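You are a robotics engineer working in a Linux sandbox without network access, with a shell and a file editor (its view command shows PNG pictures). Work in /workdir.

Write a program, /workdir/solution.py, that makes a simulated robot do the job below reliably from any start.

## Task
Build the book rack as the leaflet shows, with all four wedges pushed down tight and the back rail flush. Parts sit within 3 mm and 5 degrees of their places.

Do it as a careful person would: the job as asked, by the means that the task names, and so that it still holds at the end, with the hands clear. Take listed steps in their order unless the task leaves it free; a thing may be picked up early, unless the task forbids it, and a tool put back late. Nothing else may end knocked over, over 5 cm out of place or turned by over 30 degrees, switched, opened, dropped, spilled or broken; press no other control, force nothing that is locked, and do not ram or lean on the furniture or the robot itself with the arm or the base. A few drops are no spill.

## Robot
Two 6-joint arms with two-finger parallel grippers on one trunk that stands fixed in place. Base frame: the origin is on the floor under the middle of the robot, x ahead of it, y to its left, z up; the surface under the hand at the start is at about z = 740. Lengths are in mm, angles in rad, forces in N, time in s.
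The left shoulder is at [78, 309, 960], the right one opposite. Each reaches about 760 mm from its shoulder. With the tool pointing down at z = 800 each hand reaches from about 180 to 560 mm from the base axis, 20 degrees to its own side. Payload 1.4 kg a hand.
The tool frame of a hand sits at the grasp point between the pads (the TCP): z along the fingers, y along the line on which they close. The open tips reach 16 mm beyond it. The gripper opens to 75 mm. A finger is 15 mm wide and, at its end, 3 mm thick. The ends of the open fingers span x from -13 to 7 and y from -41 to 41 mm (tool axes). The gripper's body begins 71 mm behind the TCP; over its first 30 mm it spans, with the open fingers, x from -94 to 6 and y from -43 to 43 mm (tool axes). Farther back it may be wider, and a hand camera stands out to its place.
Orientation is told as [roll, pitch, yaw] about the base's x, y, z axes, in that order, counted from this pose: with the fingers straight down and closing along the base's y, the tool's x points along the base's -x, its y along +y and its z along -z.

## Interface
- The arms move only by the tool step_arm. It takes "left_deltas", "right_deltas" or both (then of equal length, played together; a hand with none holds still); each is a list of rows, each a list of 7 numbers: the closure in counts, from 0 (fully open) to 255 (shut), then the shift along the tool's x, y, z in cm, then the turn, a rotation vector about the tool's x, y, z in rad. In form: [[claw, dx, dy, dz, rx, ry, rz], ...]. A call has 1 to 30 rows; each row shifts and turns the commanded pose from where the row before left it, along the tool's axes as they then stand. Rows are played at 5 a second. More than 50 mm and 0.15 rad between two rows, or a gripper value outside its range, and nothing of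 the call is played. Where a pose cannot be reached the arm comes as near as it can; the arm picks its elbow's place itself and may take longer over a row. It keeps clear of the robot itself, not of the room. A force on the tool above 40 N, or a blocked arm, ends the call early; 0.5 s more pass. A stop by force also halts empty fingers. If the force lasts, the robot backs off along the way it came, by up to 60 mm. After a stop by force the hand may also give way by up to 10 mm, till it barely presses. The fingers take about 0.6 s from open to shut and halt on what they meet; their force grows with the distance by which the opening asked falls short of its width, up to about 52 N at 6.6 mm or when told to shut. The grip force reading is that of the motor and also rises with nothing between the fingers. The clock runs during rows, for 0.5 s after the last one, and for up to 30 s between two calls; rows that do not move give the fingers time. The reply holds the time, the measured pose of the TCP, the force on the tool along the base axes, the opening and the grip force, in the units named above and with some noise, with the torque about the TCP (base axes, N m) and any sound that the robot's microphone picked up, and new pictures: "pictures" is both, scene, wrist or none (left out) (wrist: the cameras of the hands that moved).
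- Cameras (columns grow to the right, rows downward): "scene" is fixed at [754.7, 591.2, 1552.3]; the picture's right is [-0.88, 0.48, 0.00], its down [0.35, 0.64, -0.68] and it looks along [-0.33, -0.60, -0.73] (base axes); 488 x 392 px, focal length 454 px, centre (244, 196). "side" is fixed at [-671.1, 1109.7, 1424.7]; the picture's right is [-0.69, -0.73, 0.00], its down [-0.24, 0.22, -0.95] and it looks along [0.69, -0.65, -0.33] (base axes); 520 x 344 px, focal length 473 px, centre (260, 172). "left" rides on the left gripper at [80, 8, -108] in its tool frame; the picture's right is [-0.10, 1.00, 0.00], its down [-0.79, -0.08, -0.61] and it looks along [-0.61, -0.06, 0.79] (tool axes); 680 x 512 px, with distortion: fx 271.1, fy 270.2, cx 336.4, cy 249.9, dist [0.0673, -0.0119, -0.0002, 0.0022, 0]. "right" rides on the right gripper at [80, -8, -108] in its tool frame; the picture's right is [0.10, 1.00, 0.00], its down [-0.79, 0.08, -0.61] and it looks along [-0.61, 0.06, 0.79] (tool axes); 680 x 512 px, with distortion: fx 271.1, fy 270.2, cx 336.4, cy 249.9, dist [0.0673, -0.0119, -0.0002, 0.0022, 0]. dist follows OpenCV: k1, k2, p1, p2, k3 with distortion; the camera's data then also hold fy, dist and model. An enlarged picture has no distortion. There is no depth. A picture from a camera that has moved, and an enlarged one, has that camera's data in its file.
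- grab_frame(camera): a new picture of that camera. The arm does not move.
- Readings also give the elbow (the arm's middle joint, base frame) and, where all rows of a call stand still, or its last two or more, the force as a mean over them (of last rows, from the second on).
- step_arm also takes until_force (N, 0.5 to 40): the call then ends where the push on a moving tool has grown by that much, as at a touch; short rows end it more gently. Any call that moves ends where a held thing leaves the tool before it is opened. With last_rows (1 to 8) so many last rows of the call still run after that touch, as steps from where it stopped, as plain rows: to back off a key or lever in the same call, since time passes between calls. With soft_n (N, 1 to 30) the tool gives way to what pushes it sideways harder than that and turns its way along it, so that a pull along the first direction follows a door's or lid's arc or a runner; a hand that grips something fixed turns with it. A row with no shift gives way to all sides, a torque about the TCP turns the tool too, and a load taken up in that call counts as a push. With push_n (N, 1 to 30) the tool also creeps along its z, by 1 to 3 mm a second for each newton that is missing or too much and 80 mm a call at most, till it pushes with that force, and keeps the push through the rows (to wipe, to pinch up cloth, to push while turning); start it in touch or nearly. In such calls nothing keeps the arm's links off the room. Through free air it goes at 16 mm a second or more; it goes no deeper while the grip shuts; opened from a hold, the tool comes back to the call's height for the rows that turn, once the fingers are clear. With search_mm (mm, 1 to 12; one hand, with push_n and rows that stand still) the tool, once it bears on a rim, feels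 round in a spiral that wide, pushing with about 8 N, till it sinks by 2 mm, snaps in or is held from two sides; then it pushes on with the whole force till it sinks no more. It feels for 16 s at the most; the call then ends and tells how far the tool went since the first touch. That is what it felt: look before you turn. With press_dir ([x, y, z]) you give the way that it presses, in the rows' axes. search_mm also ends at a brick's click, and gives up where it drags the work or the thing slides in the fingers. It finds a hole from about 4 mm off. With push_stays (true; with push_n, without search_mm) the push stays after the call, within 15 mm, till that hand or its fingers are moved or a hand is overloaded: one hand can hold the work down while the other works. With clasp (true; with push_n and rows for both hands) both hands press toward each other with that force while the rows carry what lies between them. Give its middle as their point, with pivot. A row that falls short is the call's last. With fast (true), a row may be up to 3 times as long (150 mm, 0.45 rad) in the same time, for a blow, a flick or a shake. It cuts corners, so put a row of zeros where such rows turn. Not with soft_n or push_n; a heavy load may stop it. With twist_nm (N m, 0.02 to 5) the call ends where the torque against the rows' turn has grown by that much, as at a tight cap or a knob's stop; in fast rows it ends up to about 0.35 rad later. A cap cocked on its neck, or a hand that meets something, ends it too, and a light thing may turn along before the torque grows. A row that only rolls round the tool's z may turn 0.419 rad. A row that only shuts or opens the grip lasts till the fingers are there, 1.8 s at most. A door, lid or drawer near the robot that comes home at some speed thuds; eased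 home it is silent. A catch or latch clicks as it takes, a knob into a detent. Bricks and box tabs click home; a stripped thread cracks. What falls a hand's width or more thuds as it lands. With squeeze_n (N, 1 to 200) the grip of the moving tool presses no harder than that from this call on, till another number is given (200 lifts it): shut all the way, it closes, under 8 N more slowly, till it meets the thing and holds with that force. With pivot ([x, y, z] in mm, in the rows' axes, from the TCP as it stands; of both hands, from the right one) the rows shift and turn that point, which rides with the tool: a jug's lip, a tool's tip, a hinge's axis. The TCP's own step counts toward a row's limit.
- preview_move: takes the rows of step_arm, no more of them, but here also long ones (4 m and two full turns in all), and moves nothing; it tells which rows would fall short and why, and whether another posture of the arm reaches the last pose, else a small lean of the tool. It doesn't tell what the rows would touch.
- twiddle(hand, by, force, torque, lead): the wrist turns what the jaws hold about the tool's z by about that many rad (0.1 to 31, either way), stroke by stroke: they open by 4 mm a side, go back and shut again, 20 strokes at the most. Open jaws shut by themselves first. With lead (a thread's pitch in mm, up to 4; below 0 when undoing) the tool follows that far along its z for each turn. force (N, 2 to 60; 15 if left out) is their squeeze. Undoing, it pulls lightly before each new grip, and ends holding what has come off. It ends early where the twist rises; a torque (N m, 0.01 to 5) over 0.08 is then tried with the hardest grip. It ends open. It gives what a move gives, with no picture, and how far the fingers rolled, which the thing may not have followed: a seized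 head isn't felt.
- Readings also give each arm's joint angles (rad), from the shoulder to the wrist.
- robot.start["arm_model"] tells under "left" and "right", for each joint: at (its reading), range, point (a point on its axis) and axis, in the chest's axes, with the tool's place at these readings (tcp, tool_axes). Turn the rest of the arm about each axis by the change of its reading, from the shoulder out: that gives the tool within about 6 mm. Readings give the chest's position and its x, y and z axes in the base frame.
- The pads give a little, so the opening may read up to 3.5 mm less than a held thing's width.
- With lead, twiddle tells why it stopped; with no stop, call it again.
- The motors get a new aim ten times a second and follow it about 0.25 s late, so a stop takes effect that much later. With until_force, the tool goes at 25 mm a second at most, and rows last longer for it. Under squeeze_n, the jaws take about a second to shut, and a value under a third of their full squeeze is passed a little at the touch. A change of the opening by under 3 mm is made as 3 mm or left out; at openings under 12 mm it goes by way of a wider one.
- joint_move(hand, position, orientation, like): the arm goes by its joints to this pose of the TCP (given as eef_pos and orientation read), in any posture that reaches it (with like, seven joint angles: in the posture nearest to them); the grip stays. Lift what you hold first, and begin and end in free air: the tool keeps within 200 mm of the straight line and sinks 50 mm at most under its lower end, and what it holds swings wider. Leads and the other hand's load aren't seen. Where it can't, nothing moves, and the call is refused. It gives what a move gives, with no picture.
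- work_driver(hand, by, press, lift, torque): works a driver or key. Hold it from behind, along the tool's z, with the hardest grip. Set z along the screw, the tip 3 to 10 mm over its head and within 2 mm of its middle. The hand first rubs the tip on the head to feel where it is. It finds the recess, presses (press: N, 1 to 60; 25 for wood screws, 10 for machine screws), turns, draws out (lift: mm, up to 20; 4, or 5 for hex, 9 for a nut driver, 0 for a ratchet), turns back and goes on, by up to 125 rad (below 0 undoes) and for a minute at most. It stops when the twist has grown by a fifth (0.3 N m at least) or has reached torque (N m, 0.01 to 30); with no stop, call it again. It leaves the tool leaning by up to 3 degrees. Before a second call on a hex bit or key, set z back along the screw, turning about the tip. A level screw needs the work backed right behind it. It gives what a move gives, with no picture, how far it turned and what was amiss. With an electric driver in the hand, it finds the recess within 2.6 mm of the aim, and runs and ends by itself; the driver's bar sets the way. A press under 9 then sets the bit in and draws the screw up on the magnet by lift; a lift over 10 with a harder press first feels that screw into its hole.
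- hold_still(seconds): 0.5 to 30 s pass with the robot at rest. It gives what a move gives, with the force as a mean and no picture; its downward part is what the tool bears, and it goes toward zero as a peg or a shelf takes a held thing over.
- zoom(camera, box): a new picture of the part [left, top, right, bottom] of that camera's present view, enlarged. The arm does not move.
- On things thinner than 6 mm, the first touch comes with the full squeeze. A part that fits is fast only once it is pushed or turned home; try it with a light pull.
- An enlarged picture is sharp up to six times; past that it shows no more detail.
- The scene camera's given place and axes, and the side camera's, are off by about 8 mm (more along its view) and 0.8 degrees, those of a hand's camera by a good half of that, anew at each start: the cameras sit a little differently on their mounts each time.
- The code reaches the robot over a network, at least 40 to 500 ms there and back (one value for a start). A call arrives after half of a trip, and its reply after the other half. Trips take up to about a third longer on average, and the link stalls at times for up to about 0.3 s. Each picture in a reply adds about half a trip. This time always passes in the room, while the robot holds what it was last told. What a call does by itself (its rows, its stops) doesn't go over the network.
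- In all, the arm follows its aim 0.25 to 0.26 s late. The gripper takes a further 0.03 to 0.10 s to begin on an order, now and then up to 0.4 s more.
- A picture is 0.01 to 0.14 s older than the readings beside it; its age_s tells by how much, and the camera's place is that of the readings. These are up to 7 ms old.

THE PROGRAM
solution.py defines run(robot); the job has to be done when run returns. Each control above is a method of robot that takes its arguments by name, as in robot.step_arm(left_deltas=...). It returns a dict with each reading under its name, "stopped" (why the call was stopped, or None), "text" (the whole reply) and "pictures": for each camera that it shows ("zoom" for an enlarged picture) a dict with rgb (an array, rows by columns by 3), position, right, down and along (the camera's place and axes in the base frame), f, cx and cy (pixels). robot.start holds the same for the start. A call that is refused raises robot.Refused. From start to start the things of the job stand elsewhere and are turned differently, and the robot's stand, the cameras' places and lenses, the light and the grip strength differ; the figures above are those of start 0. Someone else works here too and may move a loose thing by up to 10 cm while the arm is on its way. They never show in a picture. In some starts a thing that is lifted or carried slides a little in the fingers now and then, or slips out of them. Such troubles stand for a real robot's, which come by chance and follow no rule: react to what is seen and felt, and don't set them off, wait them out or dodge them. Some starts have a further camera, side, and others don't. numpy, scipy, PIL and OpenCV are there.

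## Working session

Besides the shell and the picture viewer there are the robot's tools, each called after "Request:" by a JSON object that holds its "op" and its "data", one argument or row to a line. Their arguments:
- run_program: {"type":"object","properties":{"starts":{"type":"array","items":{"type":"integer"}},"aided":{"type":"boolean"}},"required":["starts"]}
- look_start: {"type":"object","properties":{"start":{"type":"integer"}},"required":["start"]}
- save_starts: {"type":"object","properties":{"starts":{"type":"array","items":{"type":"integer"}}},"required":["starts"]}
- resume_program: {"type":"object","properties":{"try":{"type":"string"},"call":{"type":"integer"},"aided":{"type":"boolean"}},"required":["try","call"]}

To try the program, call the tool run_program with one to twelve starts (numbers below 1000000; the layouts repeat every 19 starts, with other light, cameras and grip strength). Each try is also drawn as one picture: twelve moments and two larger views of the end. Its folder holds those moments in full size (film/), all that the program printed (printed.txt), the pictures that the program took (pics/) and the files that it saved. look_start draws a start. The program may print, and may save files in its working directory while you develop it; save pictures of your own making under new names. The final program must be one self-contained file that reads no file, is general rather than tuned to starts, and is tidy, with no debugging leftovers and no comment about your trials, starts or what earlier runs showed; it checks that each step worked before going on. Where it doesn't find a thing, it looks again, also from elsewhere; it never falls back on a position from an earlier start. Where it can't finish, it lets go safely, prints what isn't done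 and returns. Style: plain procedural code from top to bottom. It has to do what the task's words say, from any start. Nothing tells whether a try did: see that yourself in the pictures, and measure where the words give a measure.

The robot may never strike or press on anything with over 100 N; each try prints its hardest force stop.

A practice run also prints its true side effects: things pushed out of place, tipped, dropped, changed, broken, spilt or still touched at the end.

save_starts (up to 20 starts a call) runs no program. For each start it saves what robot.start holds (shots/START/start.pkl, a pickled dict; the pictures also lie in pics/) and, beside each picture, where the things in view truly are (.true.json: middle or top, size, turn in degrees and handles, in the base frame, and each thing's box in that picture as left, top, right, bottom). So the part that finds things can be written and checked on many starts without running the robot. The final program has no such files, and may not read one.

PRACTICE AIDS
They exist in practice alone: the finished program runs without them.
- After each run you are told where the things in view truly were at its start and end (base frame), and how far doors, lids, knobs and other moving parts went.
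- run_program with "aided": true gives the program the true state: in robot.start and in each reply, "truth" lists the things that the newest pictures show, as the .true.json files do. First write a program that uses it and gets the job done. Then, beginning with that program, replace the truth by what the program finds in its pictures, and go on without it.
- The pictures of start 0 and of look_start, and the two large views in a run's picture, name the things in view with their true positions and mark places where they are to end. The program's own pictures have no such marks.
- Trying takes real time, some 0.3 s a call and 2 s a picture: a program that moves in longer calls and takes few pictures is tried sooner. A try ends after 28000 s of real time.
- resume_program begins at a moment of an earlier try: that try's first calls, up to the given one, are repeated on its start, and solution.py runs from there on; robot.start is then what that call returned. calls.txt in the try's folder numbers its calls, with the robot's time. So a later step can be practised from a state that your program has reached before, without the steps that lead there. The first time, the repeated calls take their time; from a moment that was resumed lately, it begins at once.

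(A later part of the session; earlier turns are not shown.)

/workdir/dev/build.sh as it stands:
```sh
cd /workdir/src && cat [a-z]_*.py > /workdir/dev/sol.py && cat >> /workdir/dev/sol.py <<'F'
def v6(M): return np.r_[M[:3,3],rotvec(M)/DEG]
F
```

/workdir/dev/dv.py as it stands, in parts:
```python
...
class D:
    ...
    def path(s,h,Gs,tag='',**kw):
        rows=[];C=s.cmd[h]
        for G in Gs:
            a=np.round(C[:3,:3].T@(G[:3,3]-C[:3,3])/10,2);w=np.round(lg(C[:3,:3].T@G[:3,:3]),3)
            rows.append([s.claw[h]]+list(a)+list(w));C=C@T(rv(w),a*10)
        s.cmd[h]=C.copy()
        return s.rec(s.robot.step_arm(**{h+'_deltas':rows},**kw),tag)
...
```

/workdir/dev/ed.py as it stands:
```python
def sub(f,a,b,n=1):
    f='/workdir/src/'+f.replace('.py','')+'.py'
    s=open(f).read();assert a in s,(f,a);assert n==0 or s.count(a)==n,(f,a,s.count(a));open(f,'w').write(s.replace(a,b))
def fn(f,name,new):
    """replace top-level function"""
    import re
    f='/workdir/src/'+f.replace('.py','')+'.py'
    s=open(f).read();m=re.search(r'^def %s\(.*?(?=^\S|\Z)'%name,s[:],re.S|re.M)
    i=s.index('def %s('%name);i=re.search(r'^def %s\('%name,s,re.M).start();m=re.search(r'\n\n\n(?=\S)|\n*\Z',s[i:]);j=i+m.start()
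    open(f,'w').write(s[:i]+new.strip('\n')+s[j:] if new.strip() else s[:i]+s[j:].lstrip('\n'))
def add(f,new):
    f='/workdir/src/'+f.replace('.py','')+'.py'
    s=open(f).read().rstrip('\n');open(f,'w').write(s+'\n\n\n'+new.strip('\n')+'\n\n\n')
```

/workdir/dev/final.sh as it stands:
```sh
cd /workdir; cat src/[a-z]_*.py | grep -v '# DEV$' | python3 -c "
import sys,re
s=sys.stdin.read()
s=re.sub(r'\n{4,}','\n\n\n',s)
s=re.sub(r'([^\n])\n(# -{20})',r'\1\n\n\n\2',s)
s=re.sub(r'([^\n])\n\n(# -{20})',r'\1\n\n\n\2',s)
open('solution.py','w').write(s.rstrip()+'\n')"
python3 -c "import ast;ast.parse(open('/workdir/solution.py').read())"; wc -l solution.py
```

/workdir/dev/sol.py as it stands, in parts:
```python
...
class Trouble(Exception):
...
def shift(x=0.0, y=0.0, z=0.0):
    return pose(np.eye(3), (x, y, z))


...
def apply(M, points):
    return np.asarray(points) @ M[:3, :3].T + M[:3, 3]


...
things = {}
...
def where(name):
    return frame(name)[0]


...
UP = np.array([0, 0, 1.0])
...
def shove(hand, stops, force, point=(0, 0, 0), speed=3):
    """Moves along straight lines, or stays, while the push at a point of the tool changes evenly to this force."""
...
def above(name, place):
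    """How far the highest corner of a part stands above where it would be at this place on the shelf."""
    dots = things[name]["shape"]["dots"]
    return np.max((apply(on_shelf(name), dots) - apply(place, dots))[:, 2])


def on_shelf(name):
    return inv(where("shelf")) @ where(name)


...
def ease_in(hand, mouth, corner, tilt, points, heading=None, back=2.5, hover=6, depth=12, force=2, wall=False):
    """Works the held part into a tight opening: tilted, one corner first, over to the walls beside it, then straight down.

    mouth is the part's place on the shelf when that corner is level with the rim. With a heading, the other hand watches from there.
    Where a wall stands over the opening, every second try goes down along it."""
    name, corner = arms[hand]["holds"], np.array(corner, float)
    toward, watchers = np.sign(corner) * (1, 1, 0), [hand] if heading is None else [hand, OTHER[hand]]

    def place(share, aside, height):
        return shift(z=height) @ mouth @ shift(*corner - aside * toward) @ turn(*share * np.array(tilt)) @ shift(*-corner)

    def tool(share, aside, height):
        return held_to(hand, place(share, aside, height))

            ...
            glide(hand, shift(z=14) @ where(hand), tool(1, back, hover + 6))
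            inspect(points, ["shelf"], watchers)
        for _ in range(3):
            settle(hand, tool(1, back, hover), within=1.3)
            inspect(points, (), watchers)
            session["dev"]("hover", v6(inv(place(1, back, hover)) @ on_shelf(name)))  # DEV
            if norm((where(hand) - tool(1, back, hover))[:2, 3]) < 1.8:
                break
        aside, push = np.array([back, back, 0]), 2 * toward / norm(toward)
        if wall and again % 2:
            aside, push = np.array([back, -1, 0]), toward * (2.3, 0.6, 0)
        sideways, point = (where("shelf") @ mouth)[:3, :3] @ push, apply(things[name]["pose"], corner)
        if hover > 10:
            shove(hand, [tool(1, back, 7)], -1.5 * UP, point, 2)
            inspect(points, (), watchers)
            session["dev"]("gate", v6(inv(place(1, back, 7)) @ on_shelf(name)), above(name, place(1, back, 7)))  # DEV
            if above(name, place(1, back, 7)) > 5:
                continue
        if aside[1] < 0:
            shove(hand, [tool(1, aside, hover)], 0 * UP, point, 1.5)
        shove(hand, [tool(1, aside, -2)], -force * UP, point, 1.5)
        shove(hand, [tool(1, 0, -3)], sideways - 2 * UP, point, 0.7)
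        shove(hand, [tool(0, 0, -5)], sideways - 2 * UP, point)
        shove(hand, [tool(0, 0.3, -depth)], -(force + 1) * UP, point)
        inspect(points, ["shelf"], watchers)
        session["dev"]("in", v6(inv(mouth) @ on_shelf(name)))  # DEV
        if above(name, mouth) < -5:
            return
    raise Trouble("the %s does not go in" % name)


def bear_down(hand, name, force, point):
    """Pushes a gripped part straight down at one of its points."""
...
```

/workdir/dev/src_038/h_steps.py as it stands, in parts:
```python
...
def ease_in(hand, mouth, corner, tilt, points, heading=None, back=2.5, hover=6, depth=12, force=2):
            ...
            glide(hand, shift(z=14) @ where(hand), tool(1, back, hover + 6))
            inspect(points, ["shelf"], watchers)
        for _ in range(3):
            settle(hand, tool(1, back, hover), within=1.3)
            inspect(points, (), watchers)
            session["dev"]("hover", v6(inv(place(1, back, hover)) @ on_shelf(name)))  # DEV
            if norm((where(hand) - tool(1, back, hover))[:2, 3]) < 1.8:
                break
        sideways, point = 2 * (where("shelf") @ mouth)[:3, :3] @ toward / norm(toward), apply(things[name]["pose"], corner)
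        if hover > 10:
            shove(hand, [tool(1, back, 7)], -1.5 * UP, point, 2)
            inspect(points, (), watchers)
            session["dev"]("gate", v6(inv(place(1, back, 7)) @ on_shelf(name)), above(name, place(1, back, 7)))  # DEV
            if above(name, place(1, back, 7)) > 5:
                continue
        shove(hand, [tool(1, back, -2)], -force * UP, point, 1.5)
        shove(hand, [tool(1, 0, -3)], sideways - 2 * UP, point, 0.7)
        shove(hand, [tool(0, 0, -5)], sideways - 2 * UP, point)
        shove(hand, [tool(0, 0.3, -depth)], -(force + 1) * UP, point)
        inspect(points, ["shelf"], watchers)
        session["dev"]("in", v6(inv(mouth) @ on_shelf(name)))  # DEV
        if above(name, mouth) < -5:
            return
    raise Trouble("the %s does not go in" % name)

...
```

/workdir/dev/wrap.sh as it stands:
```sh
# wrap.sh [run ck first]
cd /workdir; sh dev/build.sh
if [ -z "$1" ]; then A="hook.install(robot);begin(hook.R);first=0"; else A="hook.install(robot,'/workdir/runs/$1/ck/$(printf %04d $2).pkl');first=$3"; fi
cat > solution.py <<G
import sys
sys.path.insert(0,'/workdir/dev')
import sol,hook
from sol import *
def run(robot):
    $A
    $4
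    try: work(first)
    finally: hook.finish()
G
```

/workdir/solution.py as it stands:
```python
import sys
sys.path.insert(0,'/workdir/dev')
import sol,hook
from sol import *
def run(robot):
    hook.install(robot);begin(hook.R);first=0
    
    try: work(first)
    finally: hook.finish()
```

View /workdir/pics/m.png

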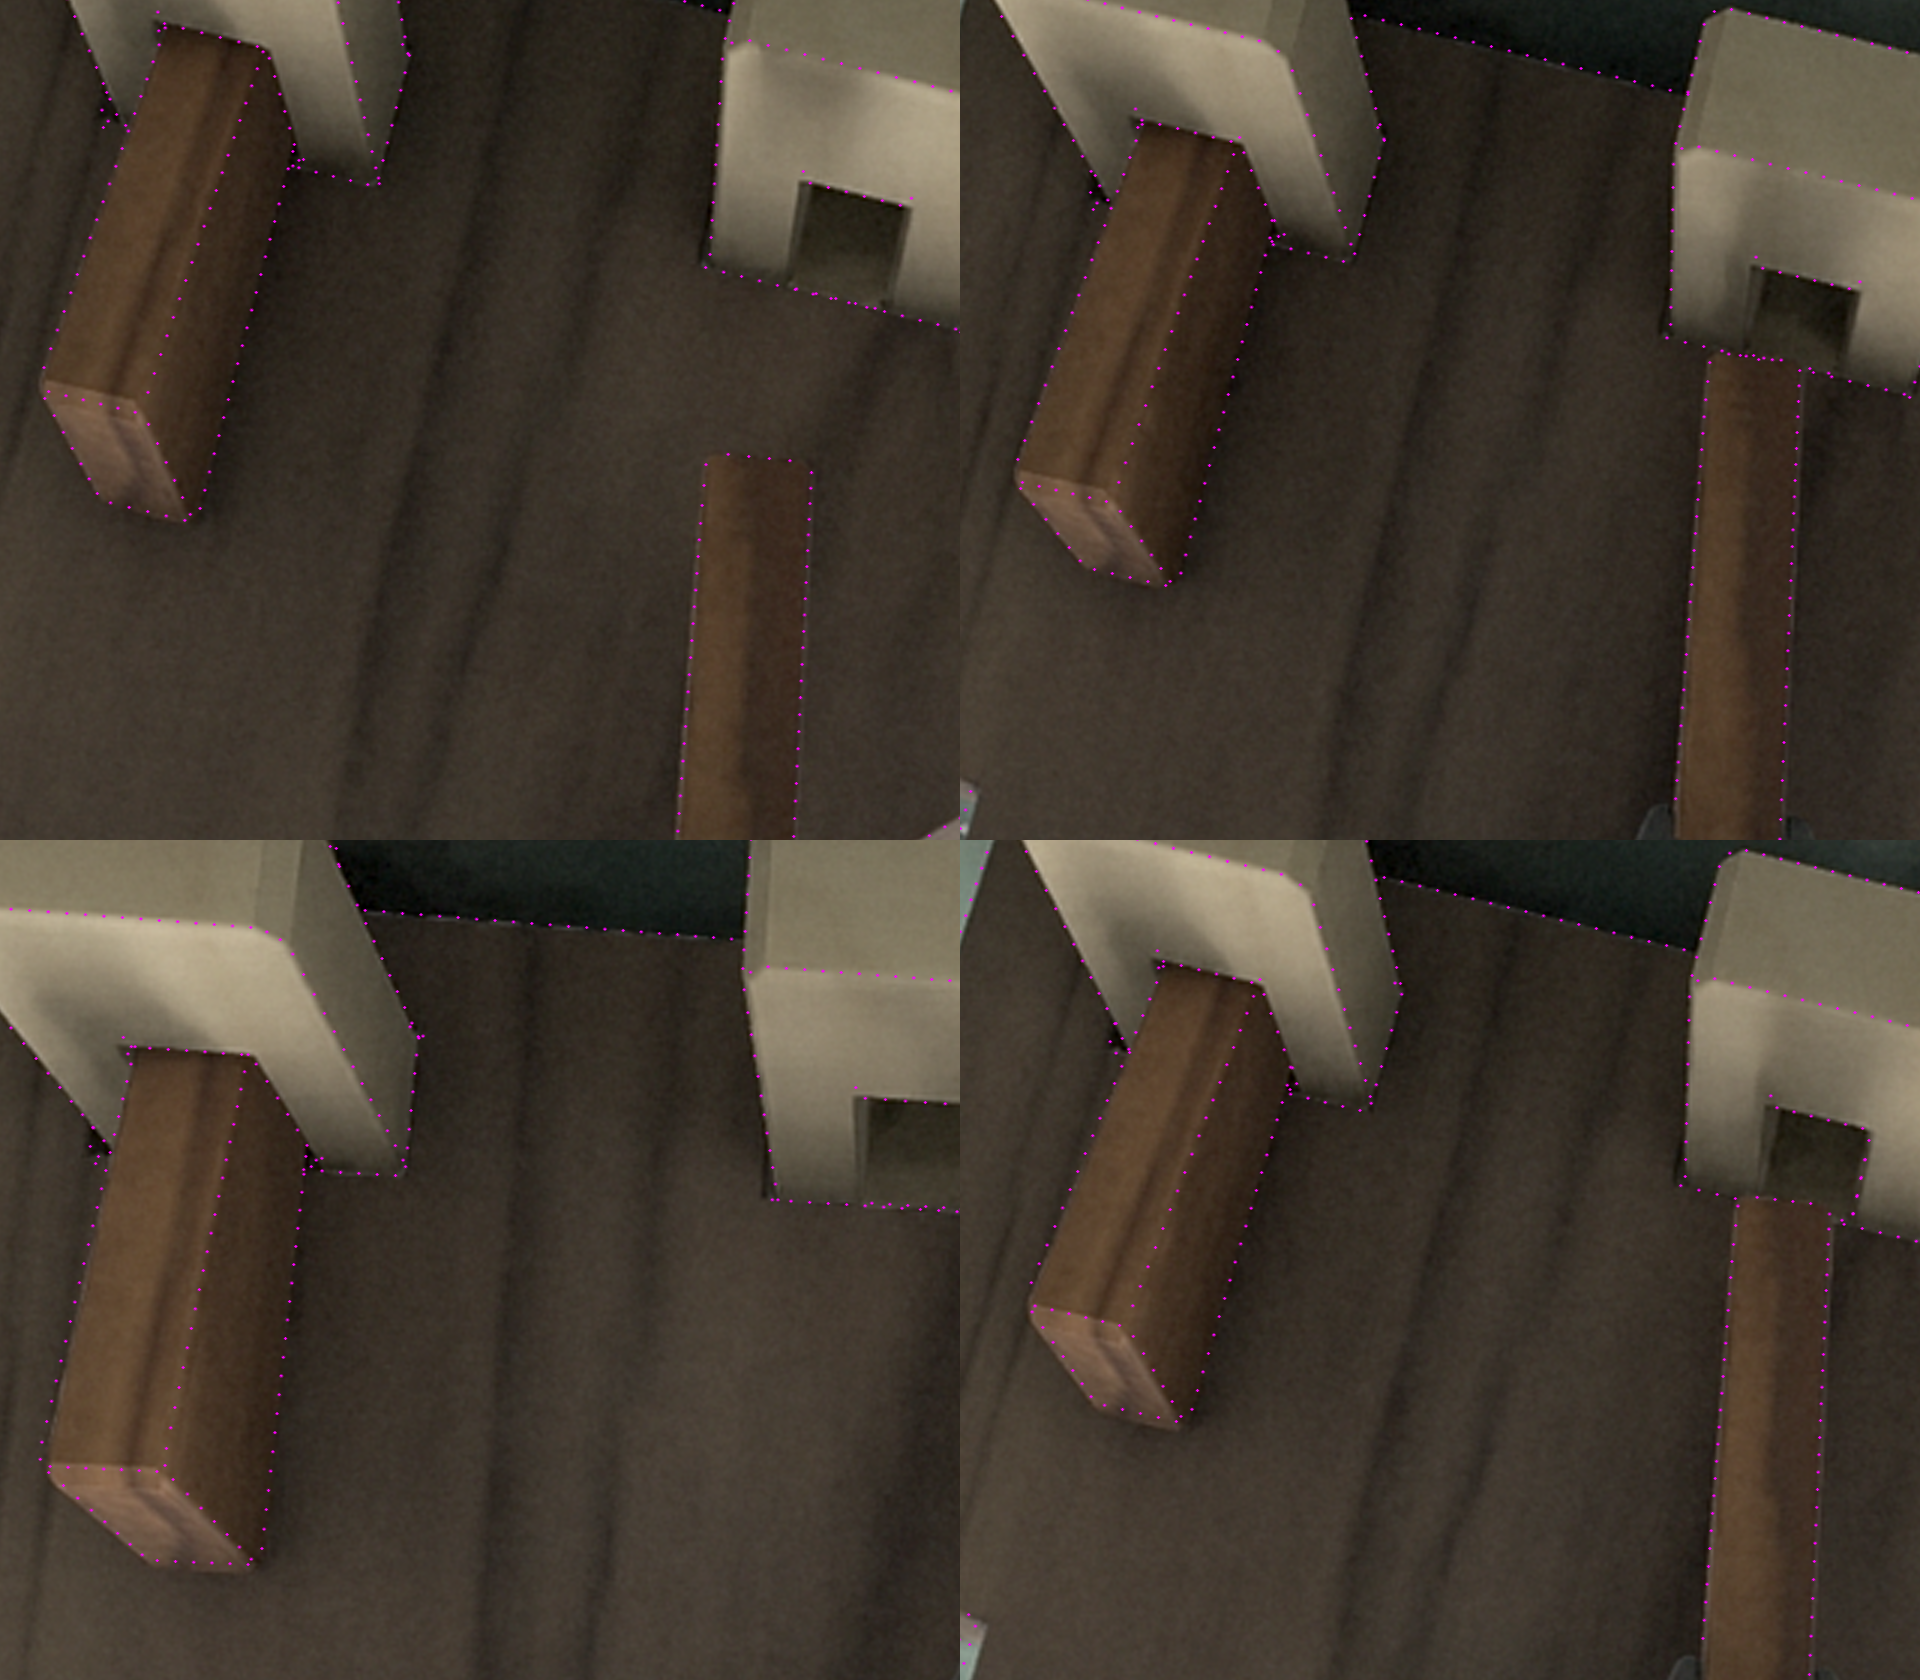

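```bash
cd /workdir; cat > /tmp/e.py <<'E'
import sys;sys.path.insert(0,'/workdir/dev')
from ed import *
sub('h_steps','''    Where a wall stands over the opening, every second try goes down along it."""''','''    One camera alone is unsure of depth; a part that comes to rest on the rim shows by how much, and the next try allows for it."""''')
sub('h_steps','''        aside, push = np.array([back, back, 0]), 2 * toward / norm(toward)
        if wall and again % 2:
            aside, push = np.array([back, -1, 0]), toward * (2.3, 0.6, 0)
        sideways, point = (where("shelf") @ mouth)[:3, :3] @ push, apply(things[name]["pose"], corner)
''','''        sideways, point = 2 * (where("shelf") @ mouth)[:3, :3] @ toward / norm(toward), apply(things[name]["pose"], corner)
''')
sub('h_steps','''        if aside[1] < 0:
            shove(hand, [tool(1, aside, hover)], 0 * UP, point, 1.5)
        shove(hand, [tool(1, aside, -2)], -force * UP, point, 1.5)
''','''        shove(hand, [tool(1, back, -2)], -force * UP, point, 1.5)
''')
sub('h_steps','''        if above(name, mouth) < -5:
            return
''','''        if above(name, mouth) < -5:
            return
        if heading is None:
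            sight = (on_shelf(hand + " camera") - on_shelf(name))[:3, 3]
            mouth = shift(*sight / sight[2] * np.clip((on_shelf(name) - mouth)[2, 3], -4, 4)) @ mouth
''')
E
python3 /tmp/e.py; grep CHECK runs/045_start154/dev.txt; sh dev/wrap.sh 045_start154 222 6 'sol.STEPS[7:]=[]'
```

```text
20 51 CHECKPOINT find the kit real 61
41 100 CHECKPOINT clear the rail away real 136
60 148 CHECKPOINT set the shelf in place real 187
95 224 CHECKPOINT fit the left end board real 287
132 300 CHECKPOINT fit the right end board real 400
196 458 CHECKPOINT fit the right back wedge real 601
286 654 CHECKPOINT trouble real 879
321 734 CHECKPOINT fit the right front wedge real 996
363 823 CHECKPOINT fit the left back wedge real 1120
400 896 CHECKPOINT fit the left front wedge real 1225
435 977 CHECKPOINT fit the divider real 1357
518 1159 CHECKPOINT fit the back rail real 1612
```

Request:
{"op": "resume_program", "data": {
  "try": "045_start154",
  "call": 222
}}

```text
start 154: the program crashed; ended at 522 s after 0 calls; force stops 0; side effects: none; picture: runs/046_start154/film.png
truly, at the start (base frame, mm): maple shelf middle [560.0, 56.0, 759.0], turned -81.0 degrees; walnut end board middle [565.0, 305.0, 806.0], turned -90.0 degrees; walnut end board middle [565.0, -265.0, 806.0], turned -90.0 degrees; cherry wedge middle [390.0, 310.0, 782.0], turned -90.0 degrees; cherry wedge middle [390.0, 260.0, 782.0], turned -90.0 degrees; cherry wedge middle [390.0, 210.0, 782.0], turned -90.0 degrees; cherry wedge middle [390.0, 160.0, 782.0], turned -90.0 degrees; cherry divider middle [565.0, -335.0, 793.0], turned -90.0 degrees; notched back rail middle [412.0, -241.0, 754.0], turned -104.0 degrees; cherry cap middle [420.0, 540.0, 749.0], turned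 -90.0 degrees; cherry cap middle [475.0, 540.0, 749.0], turned -90.0 degrees; notched strip middle [420.0, 650.0, 748.0], turned -90.0 degrees; cherry cap middle [530.0, 540.0, 749.0], turned -90.0 degrees; notched strip middle [475.0, 650.0, 748.0], turned -90.0 degrees; grooved post middle [420.0, 780.0, 826.0], turned -180.0 degrees; notched strip middle [530.0, 650.0, 748.0], turned -90.0 degrees
truly, at the end (base frame, mm): maple shelf middle [406.0, -69.0, 759.0], turned -89.0 degrees; walnut end board middle [404.0, 48.0, 800.0], turned -89.0 degrees; walnut end board middle [408.0, -187.0, 800.0], turned -89.0 degrees; cherry wedge middle [439.0, -201.0, 783.0], turned -89.0 degrees; cherry wedge middle [402.0, -39.0, 817.0], turned -45.0 degrees; cherry wedge middle [390.0, 210.0, 782.0], turned -90.0 degrees; cherry wedge middle [390.0, 160.0, 782.0], turned -90.0 degrees; cherry divider middle [565.0, -335.0, 793.0], turned -90.0 degrees; notched back rail middle [465.0, -428.0, 754.0], turned -180.0 degrees; cherry cap middle [420.0, 540.0, 749.0], turned -90.0 degrees; notched strip middle [420.0, 650.0, 748.0], turned -90.0 degrees; grooved post middle [420.0, 780.0, 826.0], turned -180.0 degrees; cherry cap middle [475.0, 540.0, 749.0], turned -90.0 degrees; notched strip middle [475.0, 650.0, 748.0], turned -90.0 degrees
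Traceback (most recent call last):
  File "solution.py", line 6, in run
    hook.install(robot,'/workdir/runs/045_start154/ck/0222.pkl');first=6
    ~~~~~~~~~~~~^^^^^^^^^^^^^^^^^^^^^^^^^^^^^^^^^^^^^^^^^^^^^^^^
  File "/workdir/dev/hook.py", line 50, in install
    restore(pickle.load(open(ck,'rb')));session['robot']=R
                        ~~~~^^^^^^^^^
FileNotFoundError: [Errno 2] No such file or directory: '/workdir/runs/045_start154/ck/0222.pkl'
```

```bash
cd /workdir; sh dev/wrap.sh 045_start154 196 6 'sol.STEPS[7:]=[]'
```

```text
(no output)
```

Request:
{"op": "resume_program", "data": {
  "try": "045_start154",
  "call": 196
}}

```text
start 154: the program ran to its end; ended at 613 s after 63 calls; force stops 0; side effects: none; picture: runs/047_start154/film.png
truly, at the start (base frame, mm): maple shelf middle [560.0, 56.0, 759.0], turned -81.0 degrees; walnut end board middle [565.0, 305.0, 806.0], turned -90.0 degrees; walnut end board middle [565.0, -265.0, 806.0], turned -90.0 degrees; cherry wedge middle [390.0, 310.0, 782.0], turned -90.0 degrees; cherry wedge middle [390.0, 260.0, 782.0], turned -90.0 degrees; cherry wedge middle [390.0, 210.0, 782.0], turned -90.0 degrees; cherry wedge middle [390.0, 160.0, 782.0], turned -90.0 degrees; cherry divider middle [565.0, -335.0, 793.0], turned -90.0 degrees; notched back rail middle [412.0, -241.0, 754.0], turned -104.0 degrees; cherry cap middle [420.0, 540.0, 749.0], turned -90.0 degrees; cherry cap middle [475.0, 540.0, 749.0], turned -90.0 degrees; notched strip middle [420.0, 650.0, 748.0], turned -90.0 degrees; cherry cap middle [530.0, 540.0, 749.0], turned -90.0 degrees; notched strip middle [475.0, 650.0, 748.0], turned -90.0 degrees; grooved post middle [420.0, 780.0, 826.0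], turned -180.0 degrees; notched strip middle [530.0, 650.0, 748.0], turned -90.0 degrees
truly, at the end (base frame, mm): maple shelf middle [405.0, -69.0, 759.0], turned -90.0 degrees; walnut end board middle [404.0, 49.0, 800.0], turned -89.0 degrees; walnut end board middle [406.0, -186.0, 800.0], turned -90.0 degrees; cherry wedge middle [437.0, -201.0, 783.0], turned -90.0 degrees; cherry wedge middle [373.0, -201.0, 782.0], turned 91.0 degrees; cherry wedge middle [390.0, 210.0, 782.0], turned -90.0 degrees; cherry wedge middle [390.0, 160.0, 782.0], turned -90.0 degrees; cherry divider middle [565.0, -335.0, 793.0], turned -90.0 degrees; notched back rail middle [465.0, -428.0, 754.0], turned -180.0 degrees; notched strip middle [420.0, 650.0, 748.0], turned -90.0 degrees; grooved post middle [420.0, 780.0, 826.0], turned -180.0 degrees; notched strip middle [475.0, 650.0, 748.0], turned -90.0 degrees
The book rack is built.
calls 259 pics 13 t 612.6 real 633
```

```bash
cd /workdir; grep -E " (hover|in|grip|grasp|closed|dropped|TROUBLE) " runs/047_start154/dev.txt| cut -c1-190; grep CHECK runs/039_start144/dev.txt | head; ls runs/039_start144/ck
```

```text
196 0 grip wedge 3 0.0 left 0
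205 481 grasp error [ 0.6  -0.35  0.09  0.15  0.06 -0.18]
206 483 closed 9.1 [ 0.56 -0.26  0.01  0.04  0.05 -0.18]
223 526 grip wedge 3 0.0 right 0
230 544 grasp error [-1.99  0.89 -3.82 -0.13  0.05  0.06]
231 546 closed 9.1 [-1.84  0.89 -4.07 -0.2   0.05 -0.03]
240 578 hover [-0.62  1.01  2.25  0.24  0.18 -0.2 ]
245 586 in [  0.49   3.81 -22.15   0.71  -0.35   0.36]
248 589 dropped [ -31.96 -129.34    5.25    1.97    6.44 -179.69]
19 58 CHECKPOINT find the kit real 83
40 112 CHECKPOINT clear the rail away real 167
57 155 CHECKPOINT set the shelf in place real 216
93 243 CHECKPOINT fit the left end board real 314
129 327 CHECKPOINT fit the right end board real 423
213 533 CHECKPOINT trouble real 697
276 678 CHECKPOINT trouble real 912
362 872 CHECKPOINT fit the right back wedge real 1208
423 1035 CHECKPOINT fit the right front wedge real 1399
459 1120 CHECKPOINT fit the left back wedge real 1489
0019.pkl
0040.pkl
0057.pkl
0093.pkl
0129.pkl
0213.pkl
0276.pkl
0362.pkl
0423.pkl
0459.pkl
0494.pkl
0533.pkl
0583.pkl
0690.pkl
```

```bash
cd /workdir; sh dev/wrap.sh 039_start144 213 5 'sol.STEPS[7:]=[];recover("wedge 4")'
```

```text
(no output)
```

Request:
{"op": "resume_program", "data": {
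  "try": "039_start144",
  "call": 213
}}

```text
start 144: the program ran to its end; ended at 815 s after 110 calls; force stops 0; side effects: none; picture: runs/048_start144/film.png
truly, at the start (base frame, mm): maple shelf middle [508.0, 88.0, 759.0], turned -101.0 degrees; walnut end board middle [515.0, 355.0, 806.0], turned -90.0 degrees; walnut end board middle [515.0, -215.0, 806.0], turned -90.0 degrees; cherry wedge middle [340.0, 360.0, 782.0], turned -90.0 degrees; cherry wedge middle [340.0, 310.0, 782.0], turned -90.0 degrees; cherry wedge middle [340.0, 260.0, 782.0], turned -90.0 degrees; cherry wedge middle [340.0, 210.0, 782.0], turned -90.0 degrees; cherry divider middle [515.0, -285.0, 793.0], turned -90.0 degrees; notched back rail middle [364.0, 11.0, 754.0], turned 86.0 degrees; cherry cap middle [370.0, 590.0, 749.0], turned -90.0 degrees
truly, at the end (base frame, mm): maple shelf middle [348.0, -19.0, 759.0], turned -91.0 degrees; walnut end board middle [351.0, 99.0, 800.0], turned -91.0 degrees; walnut end board middle [346.0, -135.0, 800.0], turned -91.0 degrees; cherry wedge middle [377.0, -151.0, 783.0], turned -91.0 degrees; cherry wedge middle [313.0, -150.0, 783.0], turned -91.0 degrees; cherry wedge middle [340.0, 260.0, 782.0], turned -90.0 degrees; cherry wedge middle [340.0, 210.0, 782.0], turned -90.0 degrees; cherry divider middle [515.0, -285.0, 793.0], turned -90.0 degrees; notched back rail middle [417.0, -379.0, 754.0], turned 0.0 degrees; cherry cap middle [370.0, 590.0, 749.0], turned -90.0 degrees; notched strip middle [370.0, 700.0, 748.0], turned -90.0 degrees; grooved post middle [370.0, 830.0, 826.0], turned 180.0 degrees; notched strip middle [425.0, 700.0, 748.0], turned -90.0 degrees
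The book rack is built.
calls 323 pics 24 t 815.0 real 1053
```

```bash
cd /workdir; grep -E " (hover|in|grip|grasp|closed|dropped|TROUBLE) " runs/048_start144/dev.txt| cut -c1-190
```

```text
229 581 hover [ 1.42 -0.25 -0.21  0.06 -0.34 -0.14]
234 591 in [ 4.38 -0.92 -3.08 -0.46 -0.29 -0.36]
239 601 hover [ 1.45  0.54 -0.45  0.2  -0.07 -0.01]
244 611 in [  0.21   5.26 -20.77   1.01  -0.52   1.47]
247 615 dropped [  32.05 -129.51    6.21   -0.13   -6.2   179.81]
258 640 grip wedge 3 0.0 left 180
267 666 grasp error [-0.62  0.93 -0.9  -0.3  -0.1   0.07]
268 667 closed 9.1 [-0.79  0.73 -0.82 -0.3  -0.1   0.07]
285 718 grip wedge 3 0.0 right 0
291 735 grasp error [ 0.11 -1.23 -0.46  0.31  0.17 -0.17]
292 737 closed 9.1 [ 0.19 -1.11 -0.63  0.24  0.18 -0.26]
300 765 hover [ 1.09  0.41 -0.39 -1.23 -0.3  -0.38]
302 770 hover [ 2.32 -0.7  -1.08  1.13 -0.37 -0.  ]
304 774 hover [ 1.07  0.3  -0.21  0.13 -0.13 -0.03]
309 785 in [  0.23   4.5  -20.91   0.95   0.56  -0.11]
312 789 dropped [ -32.06 -129.45    5.      1.28    6.17 -179.78]
```

```bash
cd /workdir; sh dev/final.sh; cp solution.py dev/clean_049.py; rm -rf dev/src_049; cp -r src dev/src_049; sh dev/wrap.sh
```

```text
1739 solution.py
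```

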